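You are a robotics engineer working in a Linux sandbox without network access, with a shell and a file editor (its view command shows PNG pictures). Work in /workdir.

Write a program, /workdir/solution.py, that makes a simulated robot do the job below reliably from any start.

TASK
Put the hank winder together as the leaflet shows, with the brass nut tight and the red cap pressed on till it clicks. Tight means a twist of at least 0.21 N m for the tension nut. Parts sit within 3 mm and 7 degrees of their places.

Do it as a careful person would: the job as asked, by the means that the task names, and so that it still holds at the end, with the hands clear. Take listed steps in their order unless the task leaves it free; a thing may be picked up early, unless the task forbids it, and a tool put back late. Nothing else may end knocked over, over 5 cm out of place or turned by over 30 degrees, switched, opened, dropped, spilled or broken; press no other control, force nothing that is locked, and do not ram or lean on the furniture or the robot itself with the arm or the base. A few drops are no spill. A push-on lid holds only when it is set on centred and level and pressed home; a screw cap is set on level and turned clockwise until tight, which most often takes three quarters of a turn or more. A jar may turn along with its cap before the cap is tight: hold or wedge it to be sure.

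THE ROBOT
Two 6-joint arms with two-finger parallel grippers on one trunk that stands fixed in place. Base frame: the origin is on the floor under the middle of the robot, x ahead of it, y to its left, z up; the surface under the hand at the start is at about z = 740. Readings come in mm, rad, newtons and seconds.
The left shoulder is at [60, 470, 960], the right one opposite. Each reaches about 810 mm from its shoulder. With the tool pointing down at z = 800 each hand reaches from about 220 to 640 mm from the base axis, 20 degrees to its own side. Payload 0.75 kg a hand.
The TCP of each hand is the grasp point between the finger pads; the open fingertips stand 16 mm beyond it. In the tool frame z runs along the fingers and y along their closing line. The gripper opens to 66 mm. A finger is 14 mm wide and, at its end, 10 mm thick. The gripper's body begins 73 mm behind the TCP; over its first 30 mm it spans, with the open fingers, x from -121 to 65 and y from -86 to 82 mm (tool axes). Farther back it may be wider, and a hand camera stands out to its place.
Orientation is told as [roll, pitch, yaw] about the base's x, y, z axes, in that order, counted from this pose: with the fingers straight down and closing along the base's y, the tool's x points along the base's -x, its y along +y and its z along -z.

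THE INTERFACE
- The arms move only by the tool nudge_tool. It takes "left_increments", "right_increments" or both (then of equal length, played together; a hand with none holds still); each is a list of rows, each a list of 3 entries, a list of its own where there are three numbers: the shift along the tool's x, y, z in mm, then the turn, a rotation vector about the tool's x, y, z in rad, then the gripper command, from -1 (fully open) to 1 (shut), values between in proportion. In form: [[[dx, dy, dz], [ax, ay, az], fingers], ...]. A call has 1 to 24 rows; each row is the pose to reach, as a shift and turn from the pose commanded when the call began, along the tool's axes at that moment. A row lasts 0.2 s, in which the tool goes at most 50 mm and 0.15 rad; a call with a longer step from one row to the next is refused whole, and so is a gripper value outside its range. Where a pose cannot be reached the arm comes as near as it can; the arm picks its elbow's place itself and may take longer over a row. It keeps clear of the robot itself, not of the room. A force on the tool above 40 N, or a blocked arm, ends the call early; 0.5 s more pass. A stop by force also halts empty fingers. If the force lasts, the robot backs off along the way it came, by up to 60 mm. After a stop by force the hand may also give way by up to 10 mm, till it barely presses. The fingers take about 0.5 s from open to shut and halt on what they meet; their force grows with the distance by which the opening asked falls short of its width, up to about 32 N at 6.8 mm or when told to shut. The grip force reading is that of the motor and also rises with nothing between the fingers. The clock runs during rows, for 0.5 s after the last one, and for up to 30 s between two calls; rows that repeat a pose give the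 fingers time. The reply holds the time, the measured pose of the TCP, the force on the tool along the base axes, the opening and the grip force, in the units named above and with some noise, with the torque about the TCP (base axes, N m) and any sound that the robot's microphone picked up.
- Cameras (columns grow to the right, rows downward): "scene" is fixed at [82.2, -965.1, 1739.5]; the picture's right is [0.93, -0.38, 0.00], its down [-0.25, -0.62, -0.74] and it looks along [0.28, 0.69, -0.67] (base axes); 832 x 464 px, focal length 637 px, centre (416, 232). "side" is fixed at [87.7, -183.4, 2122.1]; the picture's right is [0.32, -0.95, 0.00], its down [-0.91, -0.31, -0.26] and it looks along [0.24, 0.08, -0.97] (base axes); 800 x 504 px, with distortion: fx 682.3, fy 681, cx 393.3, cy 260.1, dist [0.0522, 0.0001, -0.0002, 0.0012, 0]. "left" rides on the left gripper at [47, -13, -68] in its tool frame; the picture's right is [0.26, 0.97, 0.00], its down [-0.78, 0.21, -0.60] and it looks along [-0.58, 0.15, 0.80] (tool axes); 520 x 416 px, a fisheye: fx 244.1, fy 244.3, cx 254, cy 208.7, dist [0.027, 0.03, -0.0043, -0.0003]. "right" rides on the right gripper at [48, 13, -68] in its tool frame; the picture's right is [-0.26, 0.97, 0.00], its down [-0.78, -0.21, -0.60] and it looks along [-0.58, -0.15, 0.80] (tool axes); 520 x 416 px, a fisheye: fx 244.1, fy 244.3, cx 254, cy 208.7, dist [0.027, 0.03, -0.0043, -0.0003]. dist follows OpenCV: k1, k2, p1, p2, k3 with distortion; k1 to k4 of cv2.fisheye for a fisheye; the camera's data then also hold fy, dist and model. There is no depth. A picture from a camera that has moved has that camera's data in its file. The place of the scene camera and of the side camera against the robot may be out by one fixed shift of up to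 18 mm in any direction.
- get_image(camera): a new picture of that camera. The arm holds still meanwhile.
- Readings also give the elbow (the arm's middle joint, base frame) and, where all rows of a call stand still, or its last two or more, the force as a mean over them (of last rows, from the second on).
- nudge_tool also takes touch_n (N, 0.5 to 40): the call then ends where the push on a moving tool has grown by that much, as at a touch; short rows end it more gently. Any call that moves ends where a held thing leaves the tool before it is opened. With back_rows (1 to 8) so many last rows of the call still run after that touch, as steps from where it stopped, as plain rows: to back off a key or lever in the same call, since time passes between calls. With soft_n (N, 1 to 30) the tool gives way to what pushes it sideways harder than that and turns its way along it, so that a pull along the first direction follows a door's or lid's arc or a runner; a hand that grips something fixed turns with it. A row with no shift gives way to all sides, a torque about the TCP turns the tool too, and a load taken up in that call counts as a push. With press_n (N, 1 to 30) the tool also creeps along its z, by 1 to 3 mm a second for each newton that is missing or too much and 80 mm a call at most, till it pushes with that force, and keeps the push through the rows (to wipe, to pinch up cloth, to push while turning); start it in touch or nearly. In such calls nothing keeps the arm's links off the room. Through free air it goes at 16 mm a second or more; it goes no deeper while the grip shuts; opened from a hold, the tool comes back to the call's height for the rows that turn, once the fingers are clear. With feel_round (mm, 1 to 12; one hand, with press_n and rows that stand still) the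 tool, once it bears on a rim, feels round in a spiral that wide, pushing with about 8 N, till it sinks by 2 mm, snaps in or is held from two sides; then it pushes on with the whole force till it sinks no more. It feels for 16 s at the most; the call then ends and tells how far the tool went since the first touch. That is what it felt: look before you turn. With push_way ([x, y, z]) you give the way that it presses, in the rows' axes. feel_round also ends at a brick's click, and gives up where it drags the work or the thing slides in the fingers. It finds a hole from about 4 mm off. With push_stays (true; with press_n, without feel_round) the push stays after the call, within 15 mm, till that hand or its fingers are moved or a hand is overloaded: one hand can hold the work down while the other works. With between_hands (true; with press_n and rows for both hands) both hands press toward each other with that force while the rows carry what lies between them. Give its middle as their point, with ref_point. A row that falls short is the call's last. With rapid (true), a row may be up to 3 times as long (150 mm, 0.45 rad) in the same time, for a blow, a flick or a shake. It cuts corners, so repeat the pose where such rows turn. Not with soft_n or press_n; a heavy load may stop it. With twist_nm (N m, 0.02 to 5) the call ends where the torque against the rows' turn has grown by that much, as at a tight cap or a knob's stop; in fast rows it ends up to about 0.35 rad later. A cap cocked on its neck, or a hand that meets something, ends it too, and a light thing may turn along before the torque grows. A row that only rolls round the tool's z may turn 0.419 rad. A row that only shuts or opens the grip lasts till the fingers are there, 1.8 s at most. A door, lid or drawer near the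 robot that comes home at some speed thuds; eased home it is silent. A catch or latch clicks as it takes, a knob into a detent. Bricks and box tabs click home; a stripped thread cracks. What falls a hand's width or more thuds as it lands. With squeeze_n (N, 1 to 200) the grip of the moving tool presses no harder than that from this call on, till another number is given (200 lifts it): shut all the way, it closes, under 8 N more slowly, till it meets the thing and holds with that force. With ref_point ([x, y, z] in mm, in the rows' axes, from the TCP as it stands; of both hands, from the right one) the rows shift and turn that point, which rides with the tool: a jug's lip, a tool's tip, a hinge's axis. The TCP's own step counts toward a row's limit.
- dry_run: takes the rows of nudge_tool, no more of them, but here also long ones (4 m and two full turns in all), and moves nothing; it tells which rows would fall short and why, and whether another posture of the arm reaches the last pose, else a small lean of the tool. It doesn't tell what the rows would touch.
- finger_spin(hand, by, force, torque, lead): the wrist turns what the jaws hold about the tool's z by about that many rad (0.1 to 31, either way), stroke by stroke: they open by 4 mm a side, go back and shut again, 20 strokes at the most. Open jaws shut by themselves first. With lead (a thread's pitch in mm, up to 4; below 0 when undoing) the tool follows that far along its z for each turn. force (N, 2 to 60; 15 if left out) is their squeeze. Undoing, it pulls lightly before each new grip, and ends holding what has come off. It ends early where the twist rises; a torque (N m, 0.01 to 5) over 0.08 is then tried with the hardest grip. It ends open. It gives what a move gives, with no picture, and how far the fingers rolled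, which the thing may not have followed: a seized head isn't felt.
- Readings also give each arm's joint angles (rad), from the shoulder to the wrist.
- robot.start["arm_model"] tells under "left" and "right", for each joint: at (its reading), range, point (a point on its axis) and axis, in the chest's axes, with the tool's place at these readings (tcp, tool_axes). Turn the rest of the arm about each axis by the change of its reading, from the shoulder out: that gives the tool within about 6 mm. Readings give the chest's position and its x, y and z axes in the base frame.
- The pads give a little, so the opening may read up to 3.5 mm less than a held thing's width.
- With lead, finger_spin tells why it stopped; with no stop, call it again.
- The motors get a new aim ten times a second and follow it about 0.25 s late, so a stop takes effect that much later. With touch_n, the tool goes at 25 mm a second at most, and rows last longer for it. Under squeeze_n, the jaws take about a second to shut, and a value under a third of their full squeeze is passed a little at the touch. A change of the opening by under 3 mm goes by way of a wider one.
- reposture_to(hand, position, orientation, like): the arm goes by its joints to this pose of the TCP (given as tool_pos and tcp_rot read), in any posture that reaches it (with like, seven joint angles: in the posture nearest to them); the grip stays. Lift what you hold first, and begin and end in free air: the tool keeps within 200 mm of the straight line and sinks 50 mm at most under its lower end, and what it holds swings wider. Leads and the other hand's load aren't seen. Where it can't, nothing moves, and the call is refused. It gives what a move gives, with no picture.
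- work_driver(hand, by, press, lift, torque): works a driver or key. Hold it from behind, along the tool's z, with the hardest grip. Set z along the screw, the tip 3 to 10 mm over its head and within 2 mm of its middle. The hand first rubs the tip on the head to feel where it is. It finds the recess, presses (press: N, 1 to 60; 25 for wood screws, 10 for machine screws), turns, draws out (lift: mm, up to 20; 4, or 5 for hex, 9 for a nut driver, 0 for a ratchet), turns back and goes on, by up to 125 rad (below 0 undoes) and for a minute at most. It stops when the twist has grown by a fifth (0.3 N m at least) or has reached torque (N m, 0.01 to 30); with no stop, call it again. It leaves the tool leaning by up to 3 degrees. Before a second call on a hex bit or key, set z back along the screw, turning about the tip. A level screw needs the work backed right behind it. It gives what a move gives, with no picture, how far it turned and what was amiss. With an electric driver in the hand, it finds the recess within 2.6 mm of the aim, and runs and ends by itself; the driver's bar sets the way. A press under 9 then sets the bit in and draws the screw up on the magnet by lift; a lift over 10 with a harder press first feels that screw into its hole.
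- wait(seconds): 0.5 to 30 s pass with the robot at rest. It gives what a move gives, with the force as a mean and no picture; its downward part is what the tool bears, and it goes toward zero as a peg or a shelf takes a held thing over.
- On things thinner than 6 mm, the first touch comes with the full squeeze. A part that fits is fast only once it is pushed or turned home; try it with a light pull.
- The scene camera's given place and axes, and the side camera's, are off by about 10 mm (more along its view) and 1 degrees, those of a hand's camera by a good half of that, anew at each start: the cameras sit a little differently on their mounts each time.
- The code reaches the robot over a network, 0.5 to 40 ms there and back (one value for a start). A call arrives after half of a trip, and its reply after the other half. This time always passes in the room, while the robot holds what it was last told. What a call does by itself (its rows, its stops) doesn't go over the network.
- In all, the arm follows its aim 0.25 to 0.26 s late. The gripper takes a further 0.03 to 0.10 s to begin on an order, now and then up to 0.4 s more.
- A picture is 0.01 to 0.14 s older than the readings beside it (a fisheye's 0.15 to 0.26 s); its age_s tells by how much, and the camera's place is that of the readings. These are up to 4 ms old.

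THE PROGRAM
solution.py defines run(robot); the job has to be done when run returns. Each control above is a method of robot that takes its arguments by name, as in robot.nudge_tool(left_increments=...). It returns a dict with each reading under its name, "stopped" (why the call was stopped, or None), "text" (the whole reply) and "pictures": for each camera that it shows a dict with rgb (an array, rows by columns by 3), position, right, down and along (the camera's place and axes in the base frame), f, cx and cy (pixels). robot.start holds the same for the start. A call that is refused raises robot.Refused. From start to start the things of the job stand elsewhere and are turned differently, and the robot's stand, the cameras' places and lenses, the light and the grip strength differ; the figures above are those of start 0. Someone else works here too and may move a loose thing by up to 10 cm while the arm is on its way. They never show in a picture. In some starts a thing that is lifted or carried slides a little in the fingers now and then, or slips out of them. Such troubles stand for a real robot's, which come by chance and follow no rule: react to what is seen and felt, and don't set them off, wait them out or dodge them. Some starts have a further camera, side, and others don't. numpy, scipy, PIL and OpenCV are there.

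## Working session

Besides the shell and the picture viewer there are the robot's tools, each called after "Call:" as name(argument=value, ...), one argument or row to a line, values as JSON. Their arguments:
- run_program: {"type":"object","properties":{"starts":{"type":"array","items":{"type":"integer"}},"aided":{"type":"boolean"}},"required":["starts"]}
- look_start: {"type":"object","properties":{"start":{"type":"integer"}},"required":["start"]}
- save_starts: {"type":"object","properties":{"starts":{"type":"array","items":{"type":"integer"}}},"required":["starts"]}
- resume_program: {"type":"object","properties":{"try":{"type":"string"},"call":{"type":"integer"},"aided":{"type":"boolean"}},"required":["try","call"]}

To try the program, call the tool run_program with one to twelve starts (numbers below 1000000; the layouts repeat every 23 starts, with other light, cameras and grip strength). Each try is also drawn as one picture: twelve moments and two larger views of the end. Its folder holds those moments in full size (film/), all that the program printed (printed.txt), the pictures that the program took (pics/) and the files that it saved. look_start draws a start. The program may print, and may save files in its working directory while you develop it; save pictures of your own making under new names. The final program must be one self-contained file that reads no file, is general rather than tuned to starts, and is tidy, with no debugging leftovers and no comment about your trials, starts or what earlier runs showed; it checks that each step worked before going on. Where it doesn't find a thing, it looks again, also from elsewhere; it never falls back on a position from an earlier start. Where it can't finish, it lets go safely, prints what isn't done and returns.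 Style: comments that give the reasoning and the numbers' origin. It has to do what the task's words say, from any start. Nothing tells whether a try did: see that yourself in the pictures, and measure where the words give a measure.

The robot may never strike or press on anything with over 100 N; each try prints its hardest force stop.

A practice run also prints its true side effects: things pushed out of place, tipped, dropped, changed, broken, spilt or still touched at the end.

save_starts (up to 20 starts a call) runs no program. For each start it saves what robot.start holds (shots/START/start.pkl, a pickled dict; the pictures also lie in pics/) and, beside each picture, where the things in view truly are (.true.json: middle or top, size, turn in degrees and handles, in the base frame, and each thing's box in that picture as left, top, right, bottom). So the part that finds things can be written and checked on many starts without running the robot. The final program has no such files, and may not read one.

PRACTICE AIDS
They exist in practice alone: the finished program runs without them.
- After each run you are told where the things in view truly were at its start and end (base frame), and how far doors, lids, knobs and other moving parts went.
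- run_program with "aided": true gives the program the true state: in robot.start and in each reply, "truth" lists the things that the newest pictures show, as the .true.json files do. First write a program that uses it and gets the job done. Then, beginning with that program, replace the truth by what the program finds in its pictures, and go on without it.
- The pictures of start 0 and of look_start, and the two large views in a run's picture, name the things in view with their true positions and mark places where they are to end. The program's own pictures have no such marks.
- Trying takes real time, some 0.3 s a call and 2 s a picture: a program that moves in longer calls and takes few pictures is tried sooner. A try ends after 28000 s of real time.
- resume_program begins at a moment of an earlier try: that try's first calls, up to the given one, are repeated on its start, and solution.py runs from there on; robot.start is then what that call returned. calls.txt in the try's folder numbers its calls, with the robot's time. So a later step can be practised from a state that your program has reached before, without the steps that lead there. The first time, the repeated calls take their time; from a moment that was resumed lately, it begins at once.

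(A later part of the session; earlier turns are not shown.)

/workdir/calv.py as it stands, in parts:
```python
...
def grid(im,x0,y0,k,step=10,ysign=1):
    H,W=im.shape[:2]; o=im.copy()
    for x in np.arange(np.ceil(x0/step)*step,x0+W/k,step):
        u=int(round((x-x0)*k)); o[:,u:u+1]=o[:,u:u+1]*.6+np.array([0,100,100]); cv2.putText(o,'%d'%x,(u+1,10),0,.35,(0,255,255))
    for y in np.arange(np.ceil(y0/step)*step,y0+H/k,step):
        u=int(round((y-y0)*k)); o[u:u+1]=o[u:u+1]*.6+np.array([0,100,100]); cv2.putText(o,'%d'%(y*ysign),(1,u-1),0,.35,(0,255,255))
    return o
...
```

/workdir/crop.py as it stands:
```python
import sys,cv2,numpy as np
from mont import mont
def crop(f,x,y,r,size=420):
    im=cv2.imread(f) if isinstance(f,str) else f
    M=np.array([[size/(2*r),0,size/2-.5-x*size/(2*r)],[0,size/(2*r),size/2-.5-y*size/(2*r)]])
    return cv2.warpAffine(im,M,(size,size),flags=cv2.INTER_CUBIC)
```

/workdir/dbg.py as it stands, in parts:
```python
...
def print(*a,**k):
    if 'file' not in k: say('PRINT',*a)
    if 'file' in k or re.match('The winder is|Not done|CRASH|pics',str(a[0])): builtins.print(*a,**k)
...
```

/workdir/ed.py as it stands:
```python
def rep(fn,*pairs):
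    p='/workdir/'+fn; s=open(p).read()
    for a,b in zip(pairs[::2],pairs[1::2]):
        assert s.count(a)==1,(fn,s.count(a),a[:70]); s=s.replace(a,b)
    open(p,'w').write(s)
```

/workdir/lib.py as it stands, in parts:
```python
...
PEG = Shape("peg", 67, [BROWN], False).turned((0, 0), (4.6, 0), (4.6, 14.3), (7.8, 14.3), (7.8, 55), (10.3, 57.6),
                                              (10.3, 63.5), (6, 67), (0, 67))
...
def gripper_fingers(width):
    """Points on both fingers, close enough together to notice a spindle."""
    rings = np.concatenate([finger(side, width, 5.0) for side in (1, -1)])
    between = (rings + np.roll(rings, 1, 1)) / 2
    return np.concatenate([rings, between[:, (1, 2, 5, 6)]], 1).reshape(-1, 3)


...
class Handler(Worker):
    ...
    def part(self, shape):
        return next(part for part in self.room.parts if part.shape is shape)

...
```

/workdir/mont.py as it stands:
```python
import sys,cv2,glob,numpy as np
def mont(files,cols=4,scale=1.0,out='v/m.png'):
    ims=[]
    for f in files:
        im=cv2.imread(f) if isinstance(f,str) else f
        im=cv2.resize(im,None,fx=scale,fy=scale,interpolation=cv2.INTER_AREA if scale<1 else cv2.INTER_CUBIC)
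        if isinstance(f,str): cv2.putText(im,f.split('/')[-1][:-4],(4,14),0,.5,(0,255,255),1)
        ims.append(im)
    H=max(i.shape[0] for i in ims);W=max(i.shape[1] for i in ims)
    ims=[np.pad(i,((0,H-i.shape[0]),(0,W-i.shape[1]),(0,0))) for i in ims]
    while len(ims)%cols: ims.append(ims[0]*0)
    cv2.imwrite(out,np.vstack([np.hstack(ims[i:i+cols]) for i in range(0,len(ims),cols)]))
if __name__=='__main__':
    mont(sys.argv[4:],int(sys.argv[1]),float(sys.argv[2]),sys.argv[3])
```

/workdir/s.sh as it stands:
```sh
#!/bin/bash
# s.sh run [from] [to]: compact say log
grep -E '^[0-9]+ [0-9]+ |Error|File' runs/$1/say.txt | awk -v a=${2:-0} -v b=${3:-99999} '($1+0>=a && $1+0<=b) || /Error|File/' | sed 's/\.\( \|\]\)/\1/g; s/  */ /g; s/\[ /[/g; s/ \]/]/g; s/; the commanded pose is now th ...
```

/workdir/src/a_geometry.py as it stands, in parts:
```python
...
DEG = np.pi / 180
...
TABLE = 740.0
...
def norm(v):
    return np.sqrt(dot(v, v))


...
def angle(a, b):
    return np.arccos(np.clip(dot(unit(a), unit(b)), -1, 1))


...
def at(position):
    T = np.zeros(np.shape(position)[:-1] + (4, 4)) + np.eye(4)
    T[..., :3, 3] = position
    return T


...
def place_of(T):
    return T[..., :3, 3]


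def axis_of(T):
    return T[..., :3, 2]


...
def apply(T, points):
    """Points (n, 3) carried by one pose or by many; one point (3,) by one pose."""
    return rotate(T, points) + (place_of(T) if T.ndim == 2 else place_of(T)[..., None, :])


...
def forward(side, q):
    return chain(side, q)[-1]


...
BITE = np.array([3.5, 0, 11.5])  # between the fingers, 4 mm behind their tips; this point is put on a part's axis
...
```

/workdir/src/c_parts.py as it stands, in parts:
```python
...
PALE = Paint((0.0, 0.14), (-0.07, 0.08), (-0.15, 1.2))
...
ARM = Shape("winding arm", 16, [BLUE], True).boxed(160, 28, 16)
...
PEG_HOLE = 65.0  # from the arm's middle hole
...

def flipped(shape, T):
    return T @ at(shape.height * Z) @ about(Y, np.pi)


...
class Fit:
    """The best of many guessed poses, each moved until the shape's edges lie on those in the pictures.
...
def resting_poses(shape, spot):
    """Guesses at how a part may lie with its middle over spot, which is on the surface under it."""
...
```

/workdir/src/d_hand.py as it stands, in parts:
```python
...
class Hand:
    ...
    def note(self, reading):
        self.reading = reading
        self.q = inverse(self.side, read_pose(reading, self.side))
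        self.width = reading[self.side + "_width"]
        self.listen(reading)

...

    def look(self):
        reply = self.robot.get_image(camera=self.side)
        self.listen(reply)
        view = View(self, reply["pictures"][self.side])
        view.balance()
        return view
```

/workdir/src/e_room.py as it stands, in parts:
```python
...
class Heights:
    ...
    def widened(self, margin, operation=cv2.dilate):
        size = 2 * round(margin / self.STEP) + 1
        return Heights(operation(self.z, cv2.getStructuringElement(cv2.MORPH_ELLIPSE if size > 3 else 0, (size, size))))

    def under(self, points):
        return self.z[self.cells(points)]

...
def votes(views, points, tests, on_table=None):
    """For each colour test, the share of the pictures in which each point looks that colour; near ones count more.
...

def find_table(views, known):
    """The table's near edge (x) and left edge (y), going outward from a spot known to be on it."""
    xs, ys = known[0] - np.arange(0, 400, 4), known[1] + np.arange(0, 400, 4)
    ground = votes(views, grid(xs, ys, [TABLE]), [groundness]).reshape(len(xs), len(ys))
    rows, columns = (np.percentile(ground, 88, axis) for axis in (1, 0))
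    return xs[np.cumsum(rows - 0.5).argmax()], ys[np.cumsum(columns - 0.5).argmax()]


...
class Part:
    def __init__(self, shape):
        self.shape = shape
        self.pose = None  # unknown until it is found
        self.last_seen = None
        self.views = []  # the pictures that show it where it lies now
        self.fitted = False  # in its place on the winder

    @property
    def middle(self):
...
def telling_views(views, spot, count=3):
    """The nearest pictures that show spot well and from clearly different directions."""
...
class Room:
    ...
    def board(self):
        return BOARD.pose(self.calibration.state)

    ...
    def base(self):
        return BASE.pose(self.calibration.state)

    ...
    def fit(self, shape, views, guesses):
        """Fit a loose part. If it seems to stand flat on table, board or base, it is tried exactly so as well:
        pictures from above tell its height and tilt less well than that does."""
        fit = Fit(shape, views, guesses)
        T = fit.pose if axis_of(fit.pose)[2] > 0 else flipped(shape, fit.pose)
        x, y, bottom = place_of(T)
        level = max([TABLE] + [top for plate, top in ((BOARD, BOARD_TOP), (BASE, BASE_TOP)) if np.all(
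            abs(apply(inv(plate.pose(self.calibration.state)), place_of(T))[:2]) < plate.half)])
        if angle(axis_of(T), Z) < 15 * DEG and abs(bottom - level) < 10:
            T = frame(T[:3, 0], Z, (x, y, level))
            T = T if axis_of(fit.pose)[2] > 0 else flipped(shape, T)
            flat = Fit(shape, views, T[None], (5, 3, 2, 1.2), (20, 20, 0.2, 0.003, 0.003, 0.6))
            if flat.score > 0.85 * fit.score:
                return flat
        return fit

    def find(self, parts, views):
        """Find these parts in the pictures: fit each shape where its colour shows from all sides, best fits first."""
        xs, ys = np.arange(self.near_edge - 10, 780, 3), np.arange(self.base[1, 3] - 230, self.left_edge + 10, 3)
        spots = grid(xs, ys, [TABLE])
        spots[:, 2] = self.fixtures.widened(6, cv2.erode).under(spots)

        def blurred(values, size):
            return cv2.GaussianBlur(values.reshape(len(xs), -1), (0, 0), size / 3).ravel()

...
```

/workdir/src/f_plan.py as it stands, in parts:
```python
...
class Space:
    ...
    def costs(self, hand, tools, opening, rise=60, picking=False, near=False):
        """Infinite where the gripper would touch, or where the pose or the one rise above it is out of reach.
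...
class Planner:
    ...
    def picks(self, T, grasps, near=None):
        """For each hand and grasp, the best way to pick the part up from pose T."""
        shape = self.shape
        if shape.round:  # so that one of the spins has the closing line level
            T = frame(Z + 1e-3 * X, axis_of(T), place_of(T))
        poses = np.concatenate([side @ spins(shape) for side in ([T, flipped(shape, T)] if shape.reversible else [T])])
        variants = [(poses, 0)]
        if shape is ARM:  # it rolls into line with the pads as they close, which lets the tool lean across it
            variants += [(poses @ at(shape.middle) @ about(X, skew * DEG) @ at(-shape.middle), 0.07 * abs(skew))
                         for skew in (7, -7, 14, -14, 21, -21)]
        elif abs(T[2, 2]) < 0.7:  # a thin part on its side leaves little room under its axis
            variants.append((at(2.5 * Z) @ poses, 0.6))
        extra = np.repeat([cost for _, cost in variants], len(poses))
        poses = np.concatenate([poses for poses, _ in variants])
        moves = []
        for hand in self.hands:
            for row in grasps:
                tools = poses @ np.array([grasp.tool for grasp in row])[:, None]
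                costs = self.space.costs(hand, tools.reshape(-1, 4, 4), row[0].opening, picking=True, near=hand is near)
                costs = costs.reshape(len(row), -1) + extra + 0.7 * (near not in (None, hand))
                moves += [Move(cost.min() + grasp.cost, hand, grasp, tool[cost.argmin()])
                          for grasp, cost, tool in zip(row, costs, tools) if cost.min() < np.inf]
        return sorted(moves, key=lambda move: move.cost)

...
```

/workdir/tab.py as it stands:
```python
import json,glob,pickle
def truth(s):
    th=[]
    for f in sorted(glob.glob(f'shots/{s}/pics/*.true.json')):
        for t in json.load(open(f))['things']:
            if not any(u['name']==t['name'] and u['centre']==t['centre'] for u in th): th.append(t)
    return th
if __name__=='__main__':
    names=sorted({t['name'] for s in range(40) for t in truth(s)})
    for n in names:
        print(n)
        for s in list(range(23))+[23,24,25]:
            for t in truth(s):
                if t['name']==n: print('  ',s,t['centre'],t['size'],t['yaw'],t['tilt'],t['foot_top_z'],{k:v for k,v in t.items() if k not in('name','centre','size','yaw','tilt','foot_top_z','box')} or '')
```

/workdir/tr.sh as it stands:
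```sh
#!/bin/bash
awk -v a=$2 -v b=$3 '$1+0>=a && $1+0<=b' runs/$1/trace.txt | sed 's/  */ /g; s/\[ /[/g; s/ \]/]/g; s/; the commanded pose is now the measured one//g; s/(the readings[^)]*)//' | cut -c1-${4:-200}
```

View /workdir/v/m.png

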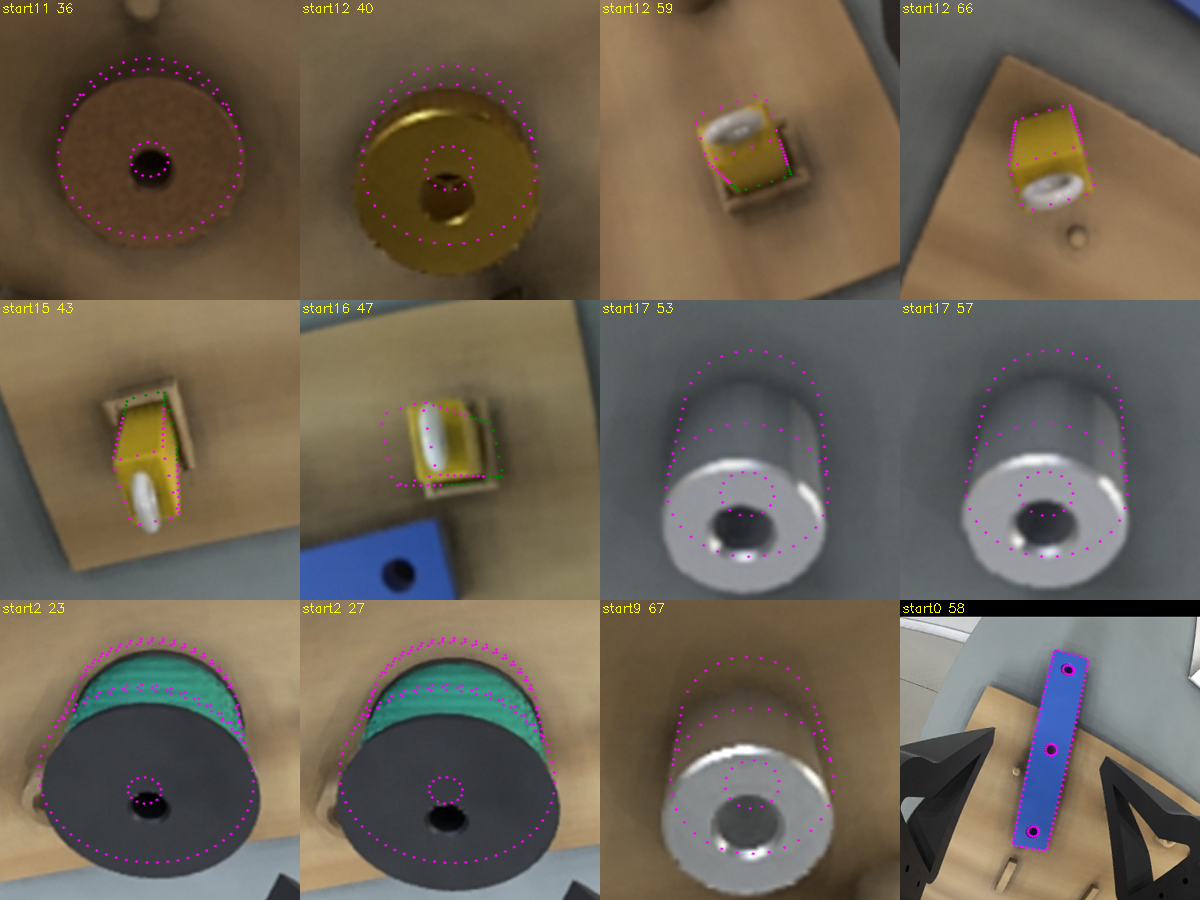

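```bash
cd /workdir && ./s.sh 017_start9 330 465 140 | grep -v -E ' miss | lower enter'; ./s.sh 017_start12 218 462 140 | grep -v -E ' lower enter'; ./s.sh 017_start9 630 690; ./s.sh 017_start13 525 560
```

```text
376 759 ! r 8 : the held thing left the tool
430 856 ! r 5 : the torque grew by the amount asked
446 869 ! r 1 : the held thing left the tool
456 884 plates [467.6 190.3 -0 454.6 -168.6 -0]
461 894 NOT SEEN nut 52 +5
461 894 screw False [6, 10, 3, 4, 2, 5, 4, 'T', 6, 9, 8, 10, 9, 10, 6, 1, 4, 4, False, 4, 3, 12, 11, 12, 10, 'T', 9, 17, 16, 20, 22, 24, 29,
219 456 SEEN cone 33 
223 469 MOVE 34 nut [419.1 81.7 758.4] tilt 0 l lean -0 z 11 cost 2.0 relay tilt 0
228 477 miss [-0.2 0.6 -0.3]
230 480 took w 30.5
231 483 ! l 12 : the held thing left the tool
231 483 PRINT The nut: it is not between the fingers.
235 494 plates [493 93.1 0 464.6 -263.6 0]
248 530 search 40 ['nut [430.9 90.3 758.9] tilt 0']
258 557 search 43 ['nut [430.7 90.7 758.7] tilt 0']
258 557 PRINT The nut: not where it was: nut.
261 568 plates [492.7 93.3 0 464.3 -263.5 0]
265 581 MOVE 44 nut [430.7 90.7 758.7] tilt 0 l lean -0 z 11 cost 2.0 relay tilt 0
269 588 miss [0 0.4 0.1]
271 591 took w 30.3
273 596 inhand 45 [0.4 1.2 -0.6] tilt 0.6 
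279 602 lower set_down 2.5 from [0.2 1.8 17.4] to [1.2 -2.4 10.2] F 7
288 622 MOVE 47 nut [369.2 -2.9 758.6] tilt 0 r lean -0 z 11 cost 0.0 final
294 630 miss [-0.2 1.3 -1.2]
296 633 took w 29.6
298 637 inhand 48 [0.8 0.1 -0.5] tilt 0.0 
309 649 enter True calls 11 fr [1.3 1.1 0.8 1.8 0.9 1.2]
310 650 lower insert 3 from [0 0 0.6] to [-0.2 -0 -0.3] F 0
311 650 inhand 49 [1.1 0.1 -0.5] tilt -0.4 err [0.6 -0.4 0.3]
311 650 held 49 [0.6 -0.4 0.3] 
315 655 SEEN nut 50 
391 833 ! r 14 : the torque grew by the amount asked
410 850 ! r 1 : the held thing left the tool
417 857 base 52 True [0.7 2.3 -0.3]
417 857 SEEN nut 52 
417 857 screw False [5, 7, 3, 3, 13, -2, 6, -6, 6, 2, 12, 'T', 21, 26, 22, 26, 30, 31, 31, 11, 20, 23, 27, 23, 27, 22, 24, 27, 31, -5, 6, 1,
440 904 ! r 5 : the torque grew by the amount asked
450 912 ! r 1 : the held thing left the tool
459 927 NOT SEEN nut 54 +4
459 927 screw False [10, 'T', 15, 23, 20, 28, 25, 2, 3, 11, -1, 3, False]
631 1194 SEEN bush 77 
635 1207 MOVE 78 winding arm [428.6 180.9 762.7] tilt 23 l lean 15 z 11 cost 3.5 relay tilt 0
642 1218 miss [2.6 -1.8 2.4]
644 1221 took w 27.6
648 1237 inhand 79 [2.5 0.1 1.8] tilt 1.6 
654 1244 lower set_down 2.5 from [-1.2 1.6 16.1] to [0.9 -1.4 10.7] F 11
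663 1265 MOVE 81 winding arm [353 -81.8 750.6] tilt 2 r lean -0 z 7 cost 0.1 final
668 1274 miss [0.5 -0.2 0.3]
670 1277 ! r 8 : the held thing left the tool
670 1277 PRINT The winding arm: it is not between the fingers.
674 1286 plates [468.9 190.5 -0 454.5 -168.6 -0]
678 1294 search 85 ['winding arm [356.3 -80.4 748] tilt 0']
681 1303 MOVE 85 winding arm [356.1 -80.5 748] tilt 0 r lean -0 z 7 cost 0.6 final
686 1310 miss [-0.3 -0.4 0.7]
688 1314 took w 27.7
690 1318 inhand 86 [-0.1 0.4 0.5] tilt 0.4 
527 1032 SEEN bush 80 
531 1045 MOVE 81 winding arm [488.7 84.3 763.1] tilt 27 l lean -15 z 7 cost 4.6 relay tilt 0
537 1055 miss [-0.8 -0.1 -0.1]
540 1060 PRINT The winding arm: the fingers closed to 30.9 mm, not to its 28 mm.
544 1071 plates [471 91.9 -0 459.5 -267 -0]
551 1088 search 85 ['winding arm [487.7 84.4 763.3] tilt 27']
554 1101 MOVE 85 winding arm [487.6 84.5 763.5] tilt 27 l lean 30 z 7 cost 4.5 relay tilt 0
```

```bash
cd /workdir && for s in 0 3 9 11 13 2 10 12 15 16 17 18; do grep -E ' screw ' runs/017_start$s/say.txt | sed "s/^/$s: /; s/np.True_/True/; s/, / /g"; done; ./tr.sh 017_start12 384 460 125; cat runs/017_start12/printed.txt
```

```text
0: 349 706 screw True [12 3 9 5 14 5 10 26 'T' 18 27 33 39 41 44 40 True]
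3: 399 753 screw True [5 5 10 4 10 13 9 'T' 6 20 21 23 20 26 26 28 27 28 24 29 29 31 24 29 29 28 32 29 28 33 33 33 41 42 37 True]
9: 461 894 screw False [6 10 3 4 2 5 4 'T' 6 9 8 10 9 10 6 1 4 4 False 4 3 12 11 12 10 'T' 9 17 16 20 22 24 29 14 17 17 18 23 28 22 1 5 -2 8 False]
9: 485 932 screw True ['T' 26 37 36 41 34 True]
11: 364 761 screw True [11 10 -1 9 4 2 1 'T' 16 28 26 23 37 32 33 46 True]
13: 400 821 screw True [2 -2 4 15 11 9 8 20 'T' 28 40 26 44 37 26 35 23 35 39 42 42 True]
2: 331 695 screw True [12 9 1 3 5 13 5 17 28 'T' 23 23 39 37 28 37 39 39 27 41 42 28 43 True]
10: 324 671 screw True [1 2 -3 2 1 16 4 'T' 17 33 38 40 34 True]
12: 417 857 screw False [5 7 3 3 13 -2 6 -6 6 2 12 'T' 21 26 22 26 30 31 31 11 20 23 27 23 27 22 24 27 31 -5 6 1 -4 False]
12: 459 927 screw False [10 'T' 15 23 20 28 25 2 3 11 -1 3 False]
12: 493 975 screw True [2 'T' -6 13 13 24 22 23 25 30 30 32 35 40 True]
15: 331 670 screw True [10 1 7 -1 6 11 1 7 'T' 11 29 28 23 16 29 29 27 27 27 28 34 40 43 33 True]
16: 408 744 screw True [1 -1 10 10 1 4 4 'T' 22 28 17 23 24 27 28 28 26 35 28 34 22 26 27 30 32 29 32 37 28 27 28 30 31 22 30 31 29 25 25 23 24 23 16 22 25 26 26 34 np.False_ 34 'T' 11 18 33 37 46 38 True]
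17: 416 847 screw True [2 13 -4 17 1 16 7 -2 12 17 13 13 9 12 'T' 30 24 33 40 36 39 44 43 True]
18: 400 825 screw True [9 1 14 10 7 10 4 14 'T' 10 35 37 39 37 36 38 38 38 35 35 35 32 46 41 45 True]
384 810.9 r 3 [461.5 -153.5 834.5] F [-1.7 -0.6 1.2] w 46.2 q [0.65 0.7 1.26 0.04 1.2 2.7] 
385 814.2 r 14 [461.5 -153.4 834.1] F [8.8 6.3 2.6] w 46.2 q [0.65 0.7 1.26 0.04 1.2 -2.7] 
386 815.4 r 3 {'squeeze_n': 9} [461.6 -153.7 834.] F [-2.2 -2.5 0.6] w 32.0 q [0.65 0.7 1.26 0.04 1.2 -2.71] 
387 821.9 r 16 {'twist_nm': 0.15} [461.3 -152.3 835.] F [5.1 4.2 2.8] w 31.5 q [0.65 0.7 1.26 0.04 1.2 2.68] 
388 823.0 r 3 [461.6 -152.7 834.9] F [-0.3 0.7 1.] w 46.4 q [0.65 0.7 1.26 0.04 1.2 2.69] 
389 826.4 r 14 [461.2 -153.5 834.] F [4.8 3.6 1.7] w 46.4 q [0.65 0.7 1.26 0.04 1.2 -2.69] 
390 827.5 r 3 {'squeeze_n': 9} [461.3 -153.8 834.] F [-2.2 -1.5 1.3] w 32.1 q [0.65 0.7 1.26 0.04 1.2 -2.7] 
391 833.1 r 16 {'twist_nm': 0.15} [465.4 -162.7 834.] F [8.5 4.7 3.5] w 30.2 q [0.64 0.7 1.27 0.02 1.21 1.74] stopped in row 
392 834.2 r 3 {'squeeze_n': 200} [465.7 -162.9 834.2] F [-8.3 -7.4 0.3] w 28.6 q [0.64 0.7 1.27 0.03 1.21 1.73] 
393 835.0 r 1 [465.7 -163. 834.3] F [-7.5 -7.4 -0.3] w 28.6 q [0.64 0.7 1.27 0.03 1.21 1.73] 
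394 835.7 r 1 [465.8 -163.8 834.1] F [-1.9 -3.3 0.6] w 28.5 q [0.64 0.7 1.27 0.03 1.21 1.75] 
395 836.5 r 1 [465.8 -164. 834.1] F [4.2 1.2 3.6] w 28.4 q [0.64 0.7 1.27 0.02 1.21 1.77] 
396 837.3 r 1 [465.6 -164.3 834.2] F [-8.3 -8.2 0.3] w 28.1 q [0.64 0.7 1.27 0.02 1.21 1.78] 
397 838.0 r 1 [465.6 -164.5 833.8] F [0.9 -2.3 3.3] w 28.0 q [0.64 0.7 1.27 0.02 1.21 1.8] 
398 838.8 r 1 [465.4 -164.7 833.9] F [0.1 -4.5 1.] w 28.0 q [0.64 0.7 1.27 0.02 1.21 1.82] 
399 839.6 r 1 [465.4 -164.9 833.8] F [9.6 3.9 6.5] w 28.0 q [0.64 0.7 1.27 0.02 1.21 1.84] 
400 840.8 r 1 [465.3 -165.6 834.] F [6.2 0.3 6.6] w 27.2 q [0.64 0.7 1.27 0.02 1.21 1.88] 
401 841.5 r 1 [465.2 -165.8 834.] F [7.8 2.6 7.5] w 26.9 q [0.64 0.7 1.27 0.02 1.21 1.89] 
402 842.3 r 1 [465.1 -166.1 834.] F [1.2 -3.9 5.8] w 26.7 q [0.64 0.7 1.27 0.02 1.21 1.9] 
403 843.0 r 1 [465.2 -166.5 834.3] F [-6.6 -9.4 4.6] w 26.6 q [0.64 0.7 1.27 0.02 1.21 1.92] 
404 843.7 r 1 [465.1 -166.9 834.4] F [-7.4 -10.2 4.] w 26.5 q [0.64 0.7 1.27 0.02 1.22 1.94] 
405 844.9 r 1 [464.7 -168.2 834.2] F [-0.8 -5. 7.6] w 24.4 q [0.63 0.7 1.27 0.02 1.22 1.97] 
406 845.7 r 1 [464.6 -168.5 834.2] F [-1. -4.9 7.8] w 24.3 q [0.63 0.7 1.27 0.02 1.22 1.99] 
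407 846.4 r 1 [464.2 -168.7 834.2] F [-7.9 -10.5 7.] w 23.8 q [0.63 0.7 1.27 0.02 1.22 2.01] 
408 847.1 r 1 [464. -169. 834.2] F [-14.1 -15.8 4.5] w 23.7 q [0.63 0.7 1.27 0.02 1.22 2.03] 
409 848.4 r 1 [463.9 -169.1 834.3] F [-14.8 -16.3 3.8] w 23.2 q [0.63 0.7 1.27 0.02 1.23 2.05] 
410 849.7 r 1 [469.3 -173.4 834.1] F [5.8 3. 0.3] w 0.0 q [0.62 0.7 1.27 0.01 1.22 2.08] stopped in row 1 (right hand): the h
411 850.5 r 1 [468.8 -173.4 834.1] F [-6.4 -3.6 -1.6] w 0.0 q [0.62 0.7 1.27 0.02 1.22 2.09] 
412 851.2 r 1 [468.8 -173.5 834.1] F [-1.1 -0.7 1.1] w 0.0 q [0.62 0.7 1.27 0.01 1.22 2.12] 
413 851.9 r 1 [468.9 -173.5 834.2] F [-3.2 -2.8 -1.4] w 0.0 q [0.62 0.7 1.27 0.01 1.22 2.13] 
414 853.0 r 3 [469.5 -173.2 834.2] F [12.7 9.2 1.6] w 14.0 q [0.62 0.7 1.27 0.01 1.21 2.13] 
415 855.6 r 10 [471.8 -172.2 891.8] F [-3.3 -2.4 -10.1] w 14.0 q [0.62 0.63 1.19 0.01 1.36 2.13] 
416 857.1 r 3 [472.6 -171.4 895.1] F [12.5 9.2 -2.2] w 66.1 q [0.62 0.63 1.19 0.02 1.35 2.13] 
418 863.0 r 24 [468.3 -161.6 894.4] F [-3.9 -3.5 1.9] w 66.1 q [0.64 0.63 1.19 0.03 1.35 0.05] 
419 868.4 r 24 [462.3 -151.6 890.2] F [-5.8 -5.5 1.] w 66.1 q [0.66 0.64 1.19 0.03 1.33 -2.11] 
420 870.1 r 6 [462.5 -150.7 889.7] F [-7.4 -5.7 0.9] w 66.1 q [0.66 0.64 1.19 0.03 1.33 -2.48] 
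422 872.0 r 5 [460. -152.1 876.8] F [4.8 2.7 5.6] w 45.9 q [0.66 0.65 1.21 0.03 1.31 -2.48] 
423 873.6 r 5 [461. -151.6 863.9] F [3.6 3.5 5.5] w 45.9 q [0.66 0.67 1.23 0.03 1.27 -2.47] 
424 875.1 r 5 [462.4 -151.1 852.9] F [5.4 4. 5.6] w 45.9 q [0.66 0.68 1.24 0.03 1.23 -2.48] 
425 876.7 r 5 [461.6 -151.7 843.4] F [0. 0.5 4.8] w 45.9 q [0.66 0.69 1.25 0.03 1.22 -2.47] 
426 877.6 r 2 [461.3 -151.3 839.2] F [-2.8 -2.8 5.] w 45.9 q [0.66 0.7 1.25 0.03 1.22 -2.48] 
427 878.6 r 2 [462.4 -150.3 838.9] F [5.9 4.6 5.4] w 45.9 q [0.66 0.7 1.25 0.03 1.21 -2.48] 
428 879.4 r 1 [462.4 -150.3 838.6] F [4.8 2.8 4.9] w 45.9 q [0.66 0.7 1.25 0.03 1.2 -2.69] 
429 880.4 r 2 [460.8 -151.8 838.4] F [-9.8 -8.5 1.6] w 45.9 q [0.66 0.7 1.25 0.03 1.22 -2.69] 
430 881.3 r 2 [461.7 -152.3 838.4] F [-10.5 -7.1 2.7] w 45.9 q [0.66 0.7 1.25 0.03 1.21 -2.69] 
431 882.3 r 2 [462.6 -150.9 838.4] F [-3.6 -4. 2.5] w 45.9 q [0.66 0.7 1.25 0.04 1.21 -2.68] 
432 884.4 r 3 {'squeeze_n': 9} [463.5 -151.2 837.9] F [7.6 3.1 6.7] w 31.3 q [0.66 0.7 1.25 0.03 1.2 -2.68] 
433 892.1 r 16 {'twist_nm': 0.15} [462.5 -150.5 836.1] F [-7. -6.4 1.5] w 31.4 q [0.66 0.7 1.26 0.03 1.2 2.7] 
434 893.8 r 3 [462.4 -150.4 836.] F [1.3 0. 2.5] w 46.4 q [0.66 0.7 1.26 0.03 1.2 2.7] 
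435 897.1 r 14 [461.2 -149.2 835.7] F [-1.1 -0.9 2.9] w 46.4 q [0.66 0.7 1.26 0.03 1.2 -2.69] 
436 898.1 r 2 [462. -150.2 835.5] F [8.6 7.6 2.9] w 46.4 q [0.66 0.7 1.26 0.03 1.2 -2.7] 
437 899.0 r 2 [461.2 -151. 835.3] F [-7.5 -5.4 0.] w 46.4 q [0.66 0.7 1.26 0.03 1.2 -2.68] 
438 900.0 r 2 [461.7 -151.4 835.4] F [-10.7 -7.2 0.5] w 46.4 q [0.66 0.7 1.26 0.03 1.2 -2.68] 
439 902.1 r 3 {'squeeze_n': 9} [463.4 -151. 835.4] F [-2.8 -2.3 1.8] w 31.3 q [0.66 0.7 1.26 0.03 1.19 -2.69] 
440 904.1 r 16 {'twist_nm': 0.15} [468.2 -160.2 834.7] F [3.2 0.4 0.7] w 29.5 q [0.64 0.71 1.26 0.02 1.2 -1.55] stopped in ro
441 905.2 r 3 {'squeeze_n': 200} [468.4 -160.1 834.8] F [-0.3 -2.4 0.2] w 28.3 q [0.64 0.71 1.26 0.02 1.2 -1.56] 
442 905.9 r 1 [468.4 -160.3 834.8] F [-1.4 -3.2 -0.3] w 28.2 q [0.64 0.71 1.26 0.02 1.2 -1.56] 
443 906.6 r 1 [468.5 -160.5 834.8] F [-1.5 -3.6 -0.5] w 28.2 q [0.64 0.71 1.26 0.02 1.2 -1.54] 
444 907.4 r 1 [468.6 -161. 834.8] F [-0.3 -3.3 1.] w 28.3 q [0.64 0.71 1.26 0.02 1.2 -1.52] 
445 908.1 r 1 [468.7 -161.3 834.8] F [-1.1 -3.5 0.6] w 28.2 q [0.64 0.71 1.26 0.02 1.2 -1.5] 
446 908.8 r 1 [468.7 -161.6 835.2] F [-3.1 -5.5 0.2] w 28.2 q [0.64 0.71 1.26 0.02 1.2 -1.48] 
447 909.5 r 1 [469.3 -163.3 834.8] F [8.8 -7.1 2.5] w 27.0 q [0.64 0.71 1.26 0.01 1.2 -1.46] 
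448 910.3 r 1 [470.4 -166.8 834.3] F [-2.2 -8.4 2.7] w 21.8 q [0.63 0.71 1.26 0.01 1.21 -1.42] 
449 911.0 r 1 [470.3 -167. 834.3] F [-3.6 -8.1 1.1] w 21.7 q [0.63 0.71 1.26 0.01 1.21 -1.41] 
450 912.5 r 1 [473.5 -171.1 834.1] F [-7.1 -5.4 -0.5] w 0.0 q [0.63 0.71 1.26 -0. 1.21 -1.38] stopped in row 1 (right hand): 
451 913.2 r 1 [472.7 -171.5 834.5] F [0. 0. -0.6] w 0.0 q [0.63 0.71 1.26 -0. 1.22 -1.37] 
452 914.4 r 3 [473. -171.2 834.4] F [6.3 5.3 0.2] w 13.9 q [0.63 0.71 1.26 0. 1.21 -1.37] 
453 916.9 r 10 [473.6 -170.5 891.3] F [-2.3 -2.4 -9.9] w 13.9 q [0.63 0.64 1.19 0. 1.35 -1.37] 
454 918.5 r 3 [473.7 -169.5 894.1] F [-1.2 -0.8 -7.6] w 66.0 q [0.63 0.63 1.19 0.01 1.35 -1.37] 
456 923.0 r 18 [450.2 -131.2 927.1] F [-18.7 -19.7 -5.2] w 66.0 q [0.8 0.68 1.01 -0.22 1.55 -2.32] 
458 926.8 r 14 [409.1 -123.8 902.4] F [2. 3.7 4.9] w 66.0 q [1.06 0.57 1.46 -0.8 1.29 -2.27] 
460 931.3 r 18 [462.7 -151.2 887.3] F [-19. -14.9 -2.4] w 66.0 q [0.66 0.65 1.18 0.03 1.33 -2.48] 
The winder is put together.
pics 108 cpu 159 mem 336 fitted 10
```

```bash
cd /workdir && python - <<'E'
from off import *
peg=apply(at((496.5,70.5,749)),PEG.solid)
for name,p,q,w in (('hover 490',(494.4,32.4,832.2),(0.73,0.95,0.84,0.2,1.14,-0.52),66),('hover',(504.4,29.4,822.2),(0.72,0.98,0.82,0.21,1.1,-0.54),66),('pick',(503.4,31.3,777.1),(0.72,1.03,0.86,0.21,1.,-0.55),40)):
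    T=forward('left',np.array(q)); T[:3,3]=p
    if name=='pick': off=np.array([501,33.8,762])-apply(T,BITE); print('offset',off)
for name,p,q,w in (('hover 490',(494.4,32.4,832.2),(0.73,0.95,0.84,0.2,1.14,-0.52),66),('hover',(504.4,29.4,822.2),(0.72,0.98,0.82,0.21,1.1,-0.54),66),('pick',(503.4,31.3,777.1),(0.72,1.03,0.86,0.21,1.,-0.55),40)):
    T=forward('left',np.array(q)); T[:3,3]=p+off; P=apply(T,gripper_fingers(w))
    print(name,'closing',T[:3,1],'distance to peg %.1f'%norm(P[:,None]-peg[None,::5]).min())
E
```

```text
offset [-1.98  2.12 -3.09]
hover 490 closing [-0.93  0.37  0.07] distance to peg 28.4
hover closing [-0.93  0.37  0.06] distance to peg 20.9
pick closing [-0.93  0.38  0.04] distance to peg 14.3
```

```bash
cd /workdir && python - <<'E'
from ed import rep
rep('src/d_hand.py','''    def look(self):
        reply''','''    def look(self):
        self.note(self.robot.wait(seconds=0.5))  # a picture is up to 0.26 s old, and the arm may still have been settling
        reply''')

rep('src/c_parts.py','''def flipped(shape, T):''','''def slid(shape, T):
    """The pose T and, for the winding arm, others along its length: with its three holes, a stretch of it fits anywhere."""
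    return T @ at(np.outer(np.arange(-6, 7) * PEG_HOLE / 5 if shape is ARM else [0], X))


def flipped(shape, T):''')

rep('src/e_room.py',
'''    """The table's near edge (x) and left edge (y), going outward from a spot known to be on it."""
    xs, ys = known[0] - np.arange(0, 400, 4), known[1] + np.arange(0, 400, 4)''',
'''    """The table's near edge (x) and left edge (y), going outward across the board, whose middle is given."""
    xs, ys = board[0] + np.arange(120, -400, -4), board[1] + np.arange(-120, 400, 4)''',
'def find_table(views, known):','def find_table(views, board):',
'''        self.fitted = False  # in its place on the winder
''','''        self.fitted = False  # in its place on the winder
        self.failed = []  # the tool poses at which taking it has not worked
''',
'''        fit = Fit(shape, views, guesses)
        T = fit.pose''','''        fit = Fit(shape, views, guesses)
        if shape is ARM:
            fit = Fit(shape, views, slid(shape, fit.pose))
        T = fit.pose''',
'if angle(axis_of(T), Z) < 15 * DEG and abs(bottom - level) < 10:','if angle(axis_of(T), Z) < 25 * DEG and abs(bottom - level) < 14:')
s=open('src/e_room.py').read(); i=s.index('    def find(self, parts, views):')
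s=s[:i]+'''    def candidates(self, parts, views):
        """Fits of these parts' shapes at the spots where their colours show from all sides, each with its pictures."""
        xs, ys = np.arange(self.near_edge - 40, 780, 3), np.arange(self.base[1, 3] - 230, self.left_edge + 60, 3)
        spots = grid(xs, ys, [TABLE])
        spots[:, 2] = self.fixtures.widened(6, cv2.erode).under(spots)
        free = (spots[:, 2] < 760) & (self.heights().under(spots) <= self.fixtures.under(spots))
        shapes, heights = list(dict.fromkeys(part.shape for part in parts)), np.array([9, 18, 28, 42])
        tests = [paleness if shape.paints[0] is PALE else shape.paints[0] for shape in shapes]
        levels = np.array([votes(views, spots + height * Z, tests, self.on_table) for height in heights])
        # When only a few parts are left to find, fainter spots are tried as well.
        spare, faint = (2, 0.3) if len(parts) > 3 else (5, 0.08)
        for k, shape in enumerate(shapes):
            blurred = [cv2.GaussianBlur((free * level).reshape(len(xs), -1), (0, 0), min(shape.radius, 16) / 6).ravel()
                       for level in levels[heights < shape.height + 8, k]]
            strength, extent = np.max(blurred, 0), max(shape.radius, shape.height / 2)
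            lookalikes = sum(part.shape.paints[0] is shape.paints[0] for part in parts)
            for tried in range(lookalikes + spare):
                if strength.max() < (0.08 if tried < lookalikes else faint):
                    break
                spot = spots[strength.argmax()].copy()
                core = (norm(spots - spot) < 1.7 * extent) & (strength > 0.7 * strength.max())
                spot[:2] = spots[core, :2].mean(0)
                strength[norm(spots[:, :2] - spot[:2]) < 1.1 * extent + 8] = 0
                chosen = telling_views(views, spot + 12 * Z)
                if len(chosen) > 1:
                    yield self.fit(shape, chosen, resting_poses(shape, spot)), shape, chosen

    def find(self, parts, views):
        """Find these parts in the pictures. The best fits choose first, and no two parts share a spot."""
        for fit, shape, chosen in sorted(self.candidates(parts, views), key=lambda candidate: -candidate[0].score):
            middle = apply(fit.pose, shape.middle)
            taken = any(norm(part.middle - middle) < 16 for part in self.parts if part.pose is not None)
            wanted = [part for part in parts if part.shape is shape and part.pose is None]
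            if wanted and not taken and fit.good:
                wanted[0].pose, wanted[0].views = fit.pose, chosen
'''
open('src/e_room.py','w').write(s)

rep('src/f_plan.py','''                costs = costs.reshape(len(row), -1) + extra + 0.7 * (near not in (None, hand))
''','''                costs = costs.reshape(len(row), -1) + extra + 0.7 * (near not in (None, hand))
                for failed in self.part.failed:  # what has not worked gives way to something else
                    costs += (norm(place_of(tools - failed)) < 12) & (norm(norm((tools - failed)[..., :3, :3])) < 0.45)
''')
E
grep -n "room.find\|self.search(" src/*.py
```

```text
src/g_worker.py:148:        self.room.find(self.room.parts, views)
src/g_worker.py:151:            self.search(missing)
src/g_worker.py:173:                self.room.find(parts, views)
src/g_worker.py:177:        self.room.find(parts, views + self.sweep())
src/h_task.py:74:            self.search(moved, moved[-1].last_seen)
src/h_task.py:357:                self.search([part], part.last_seen)
```

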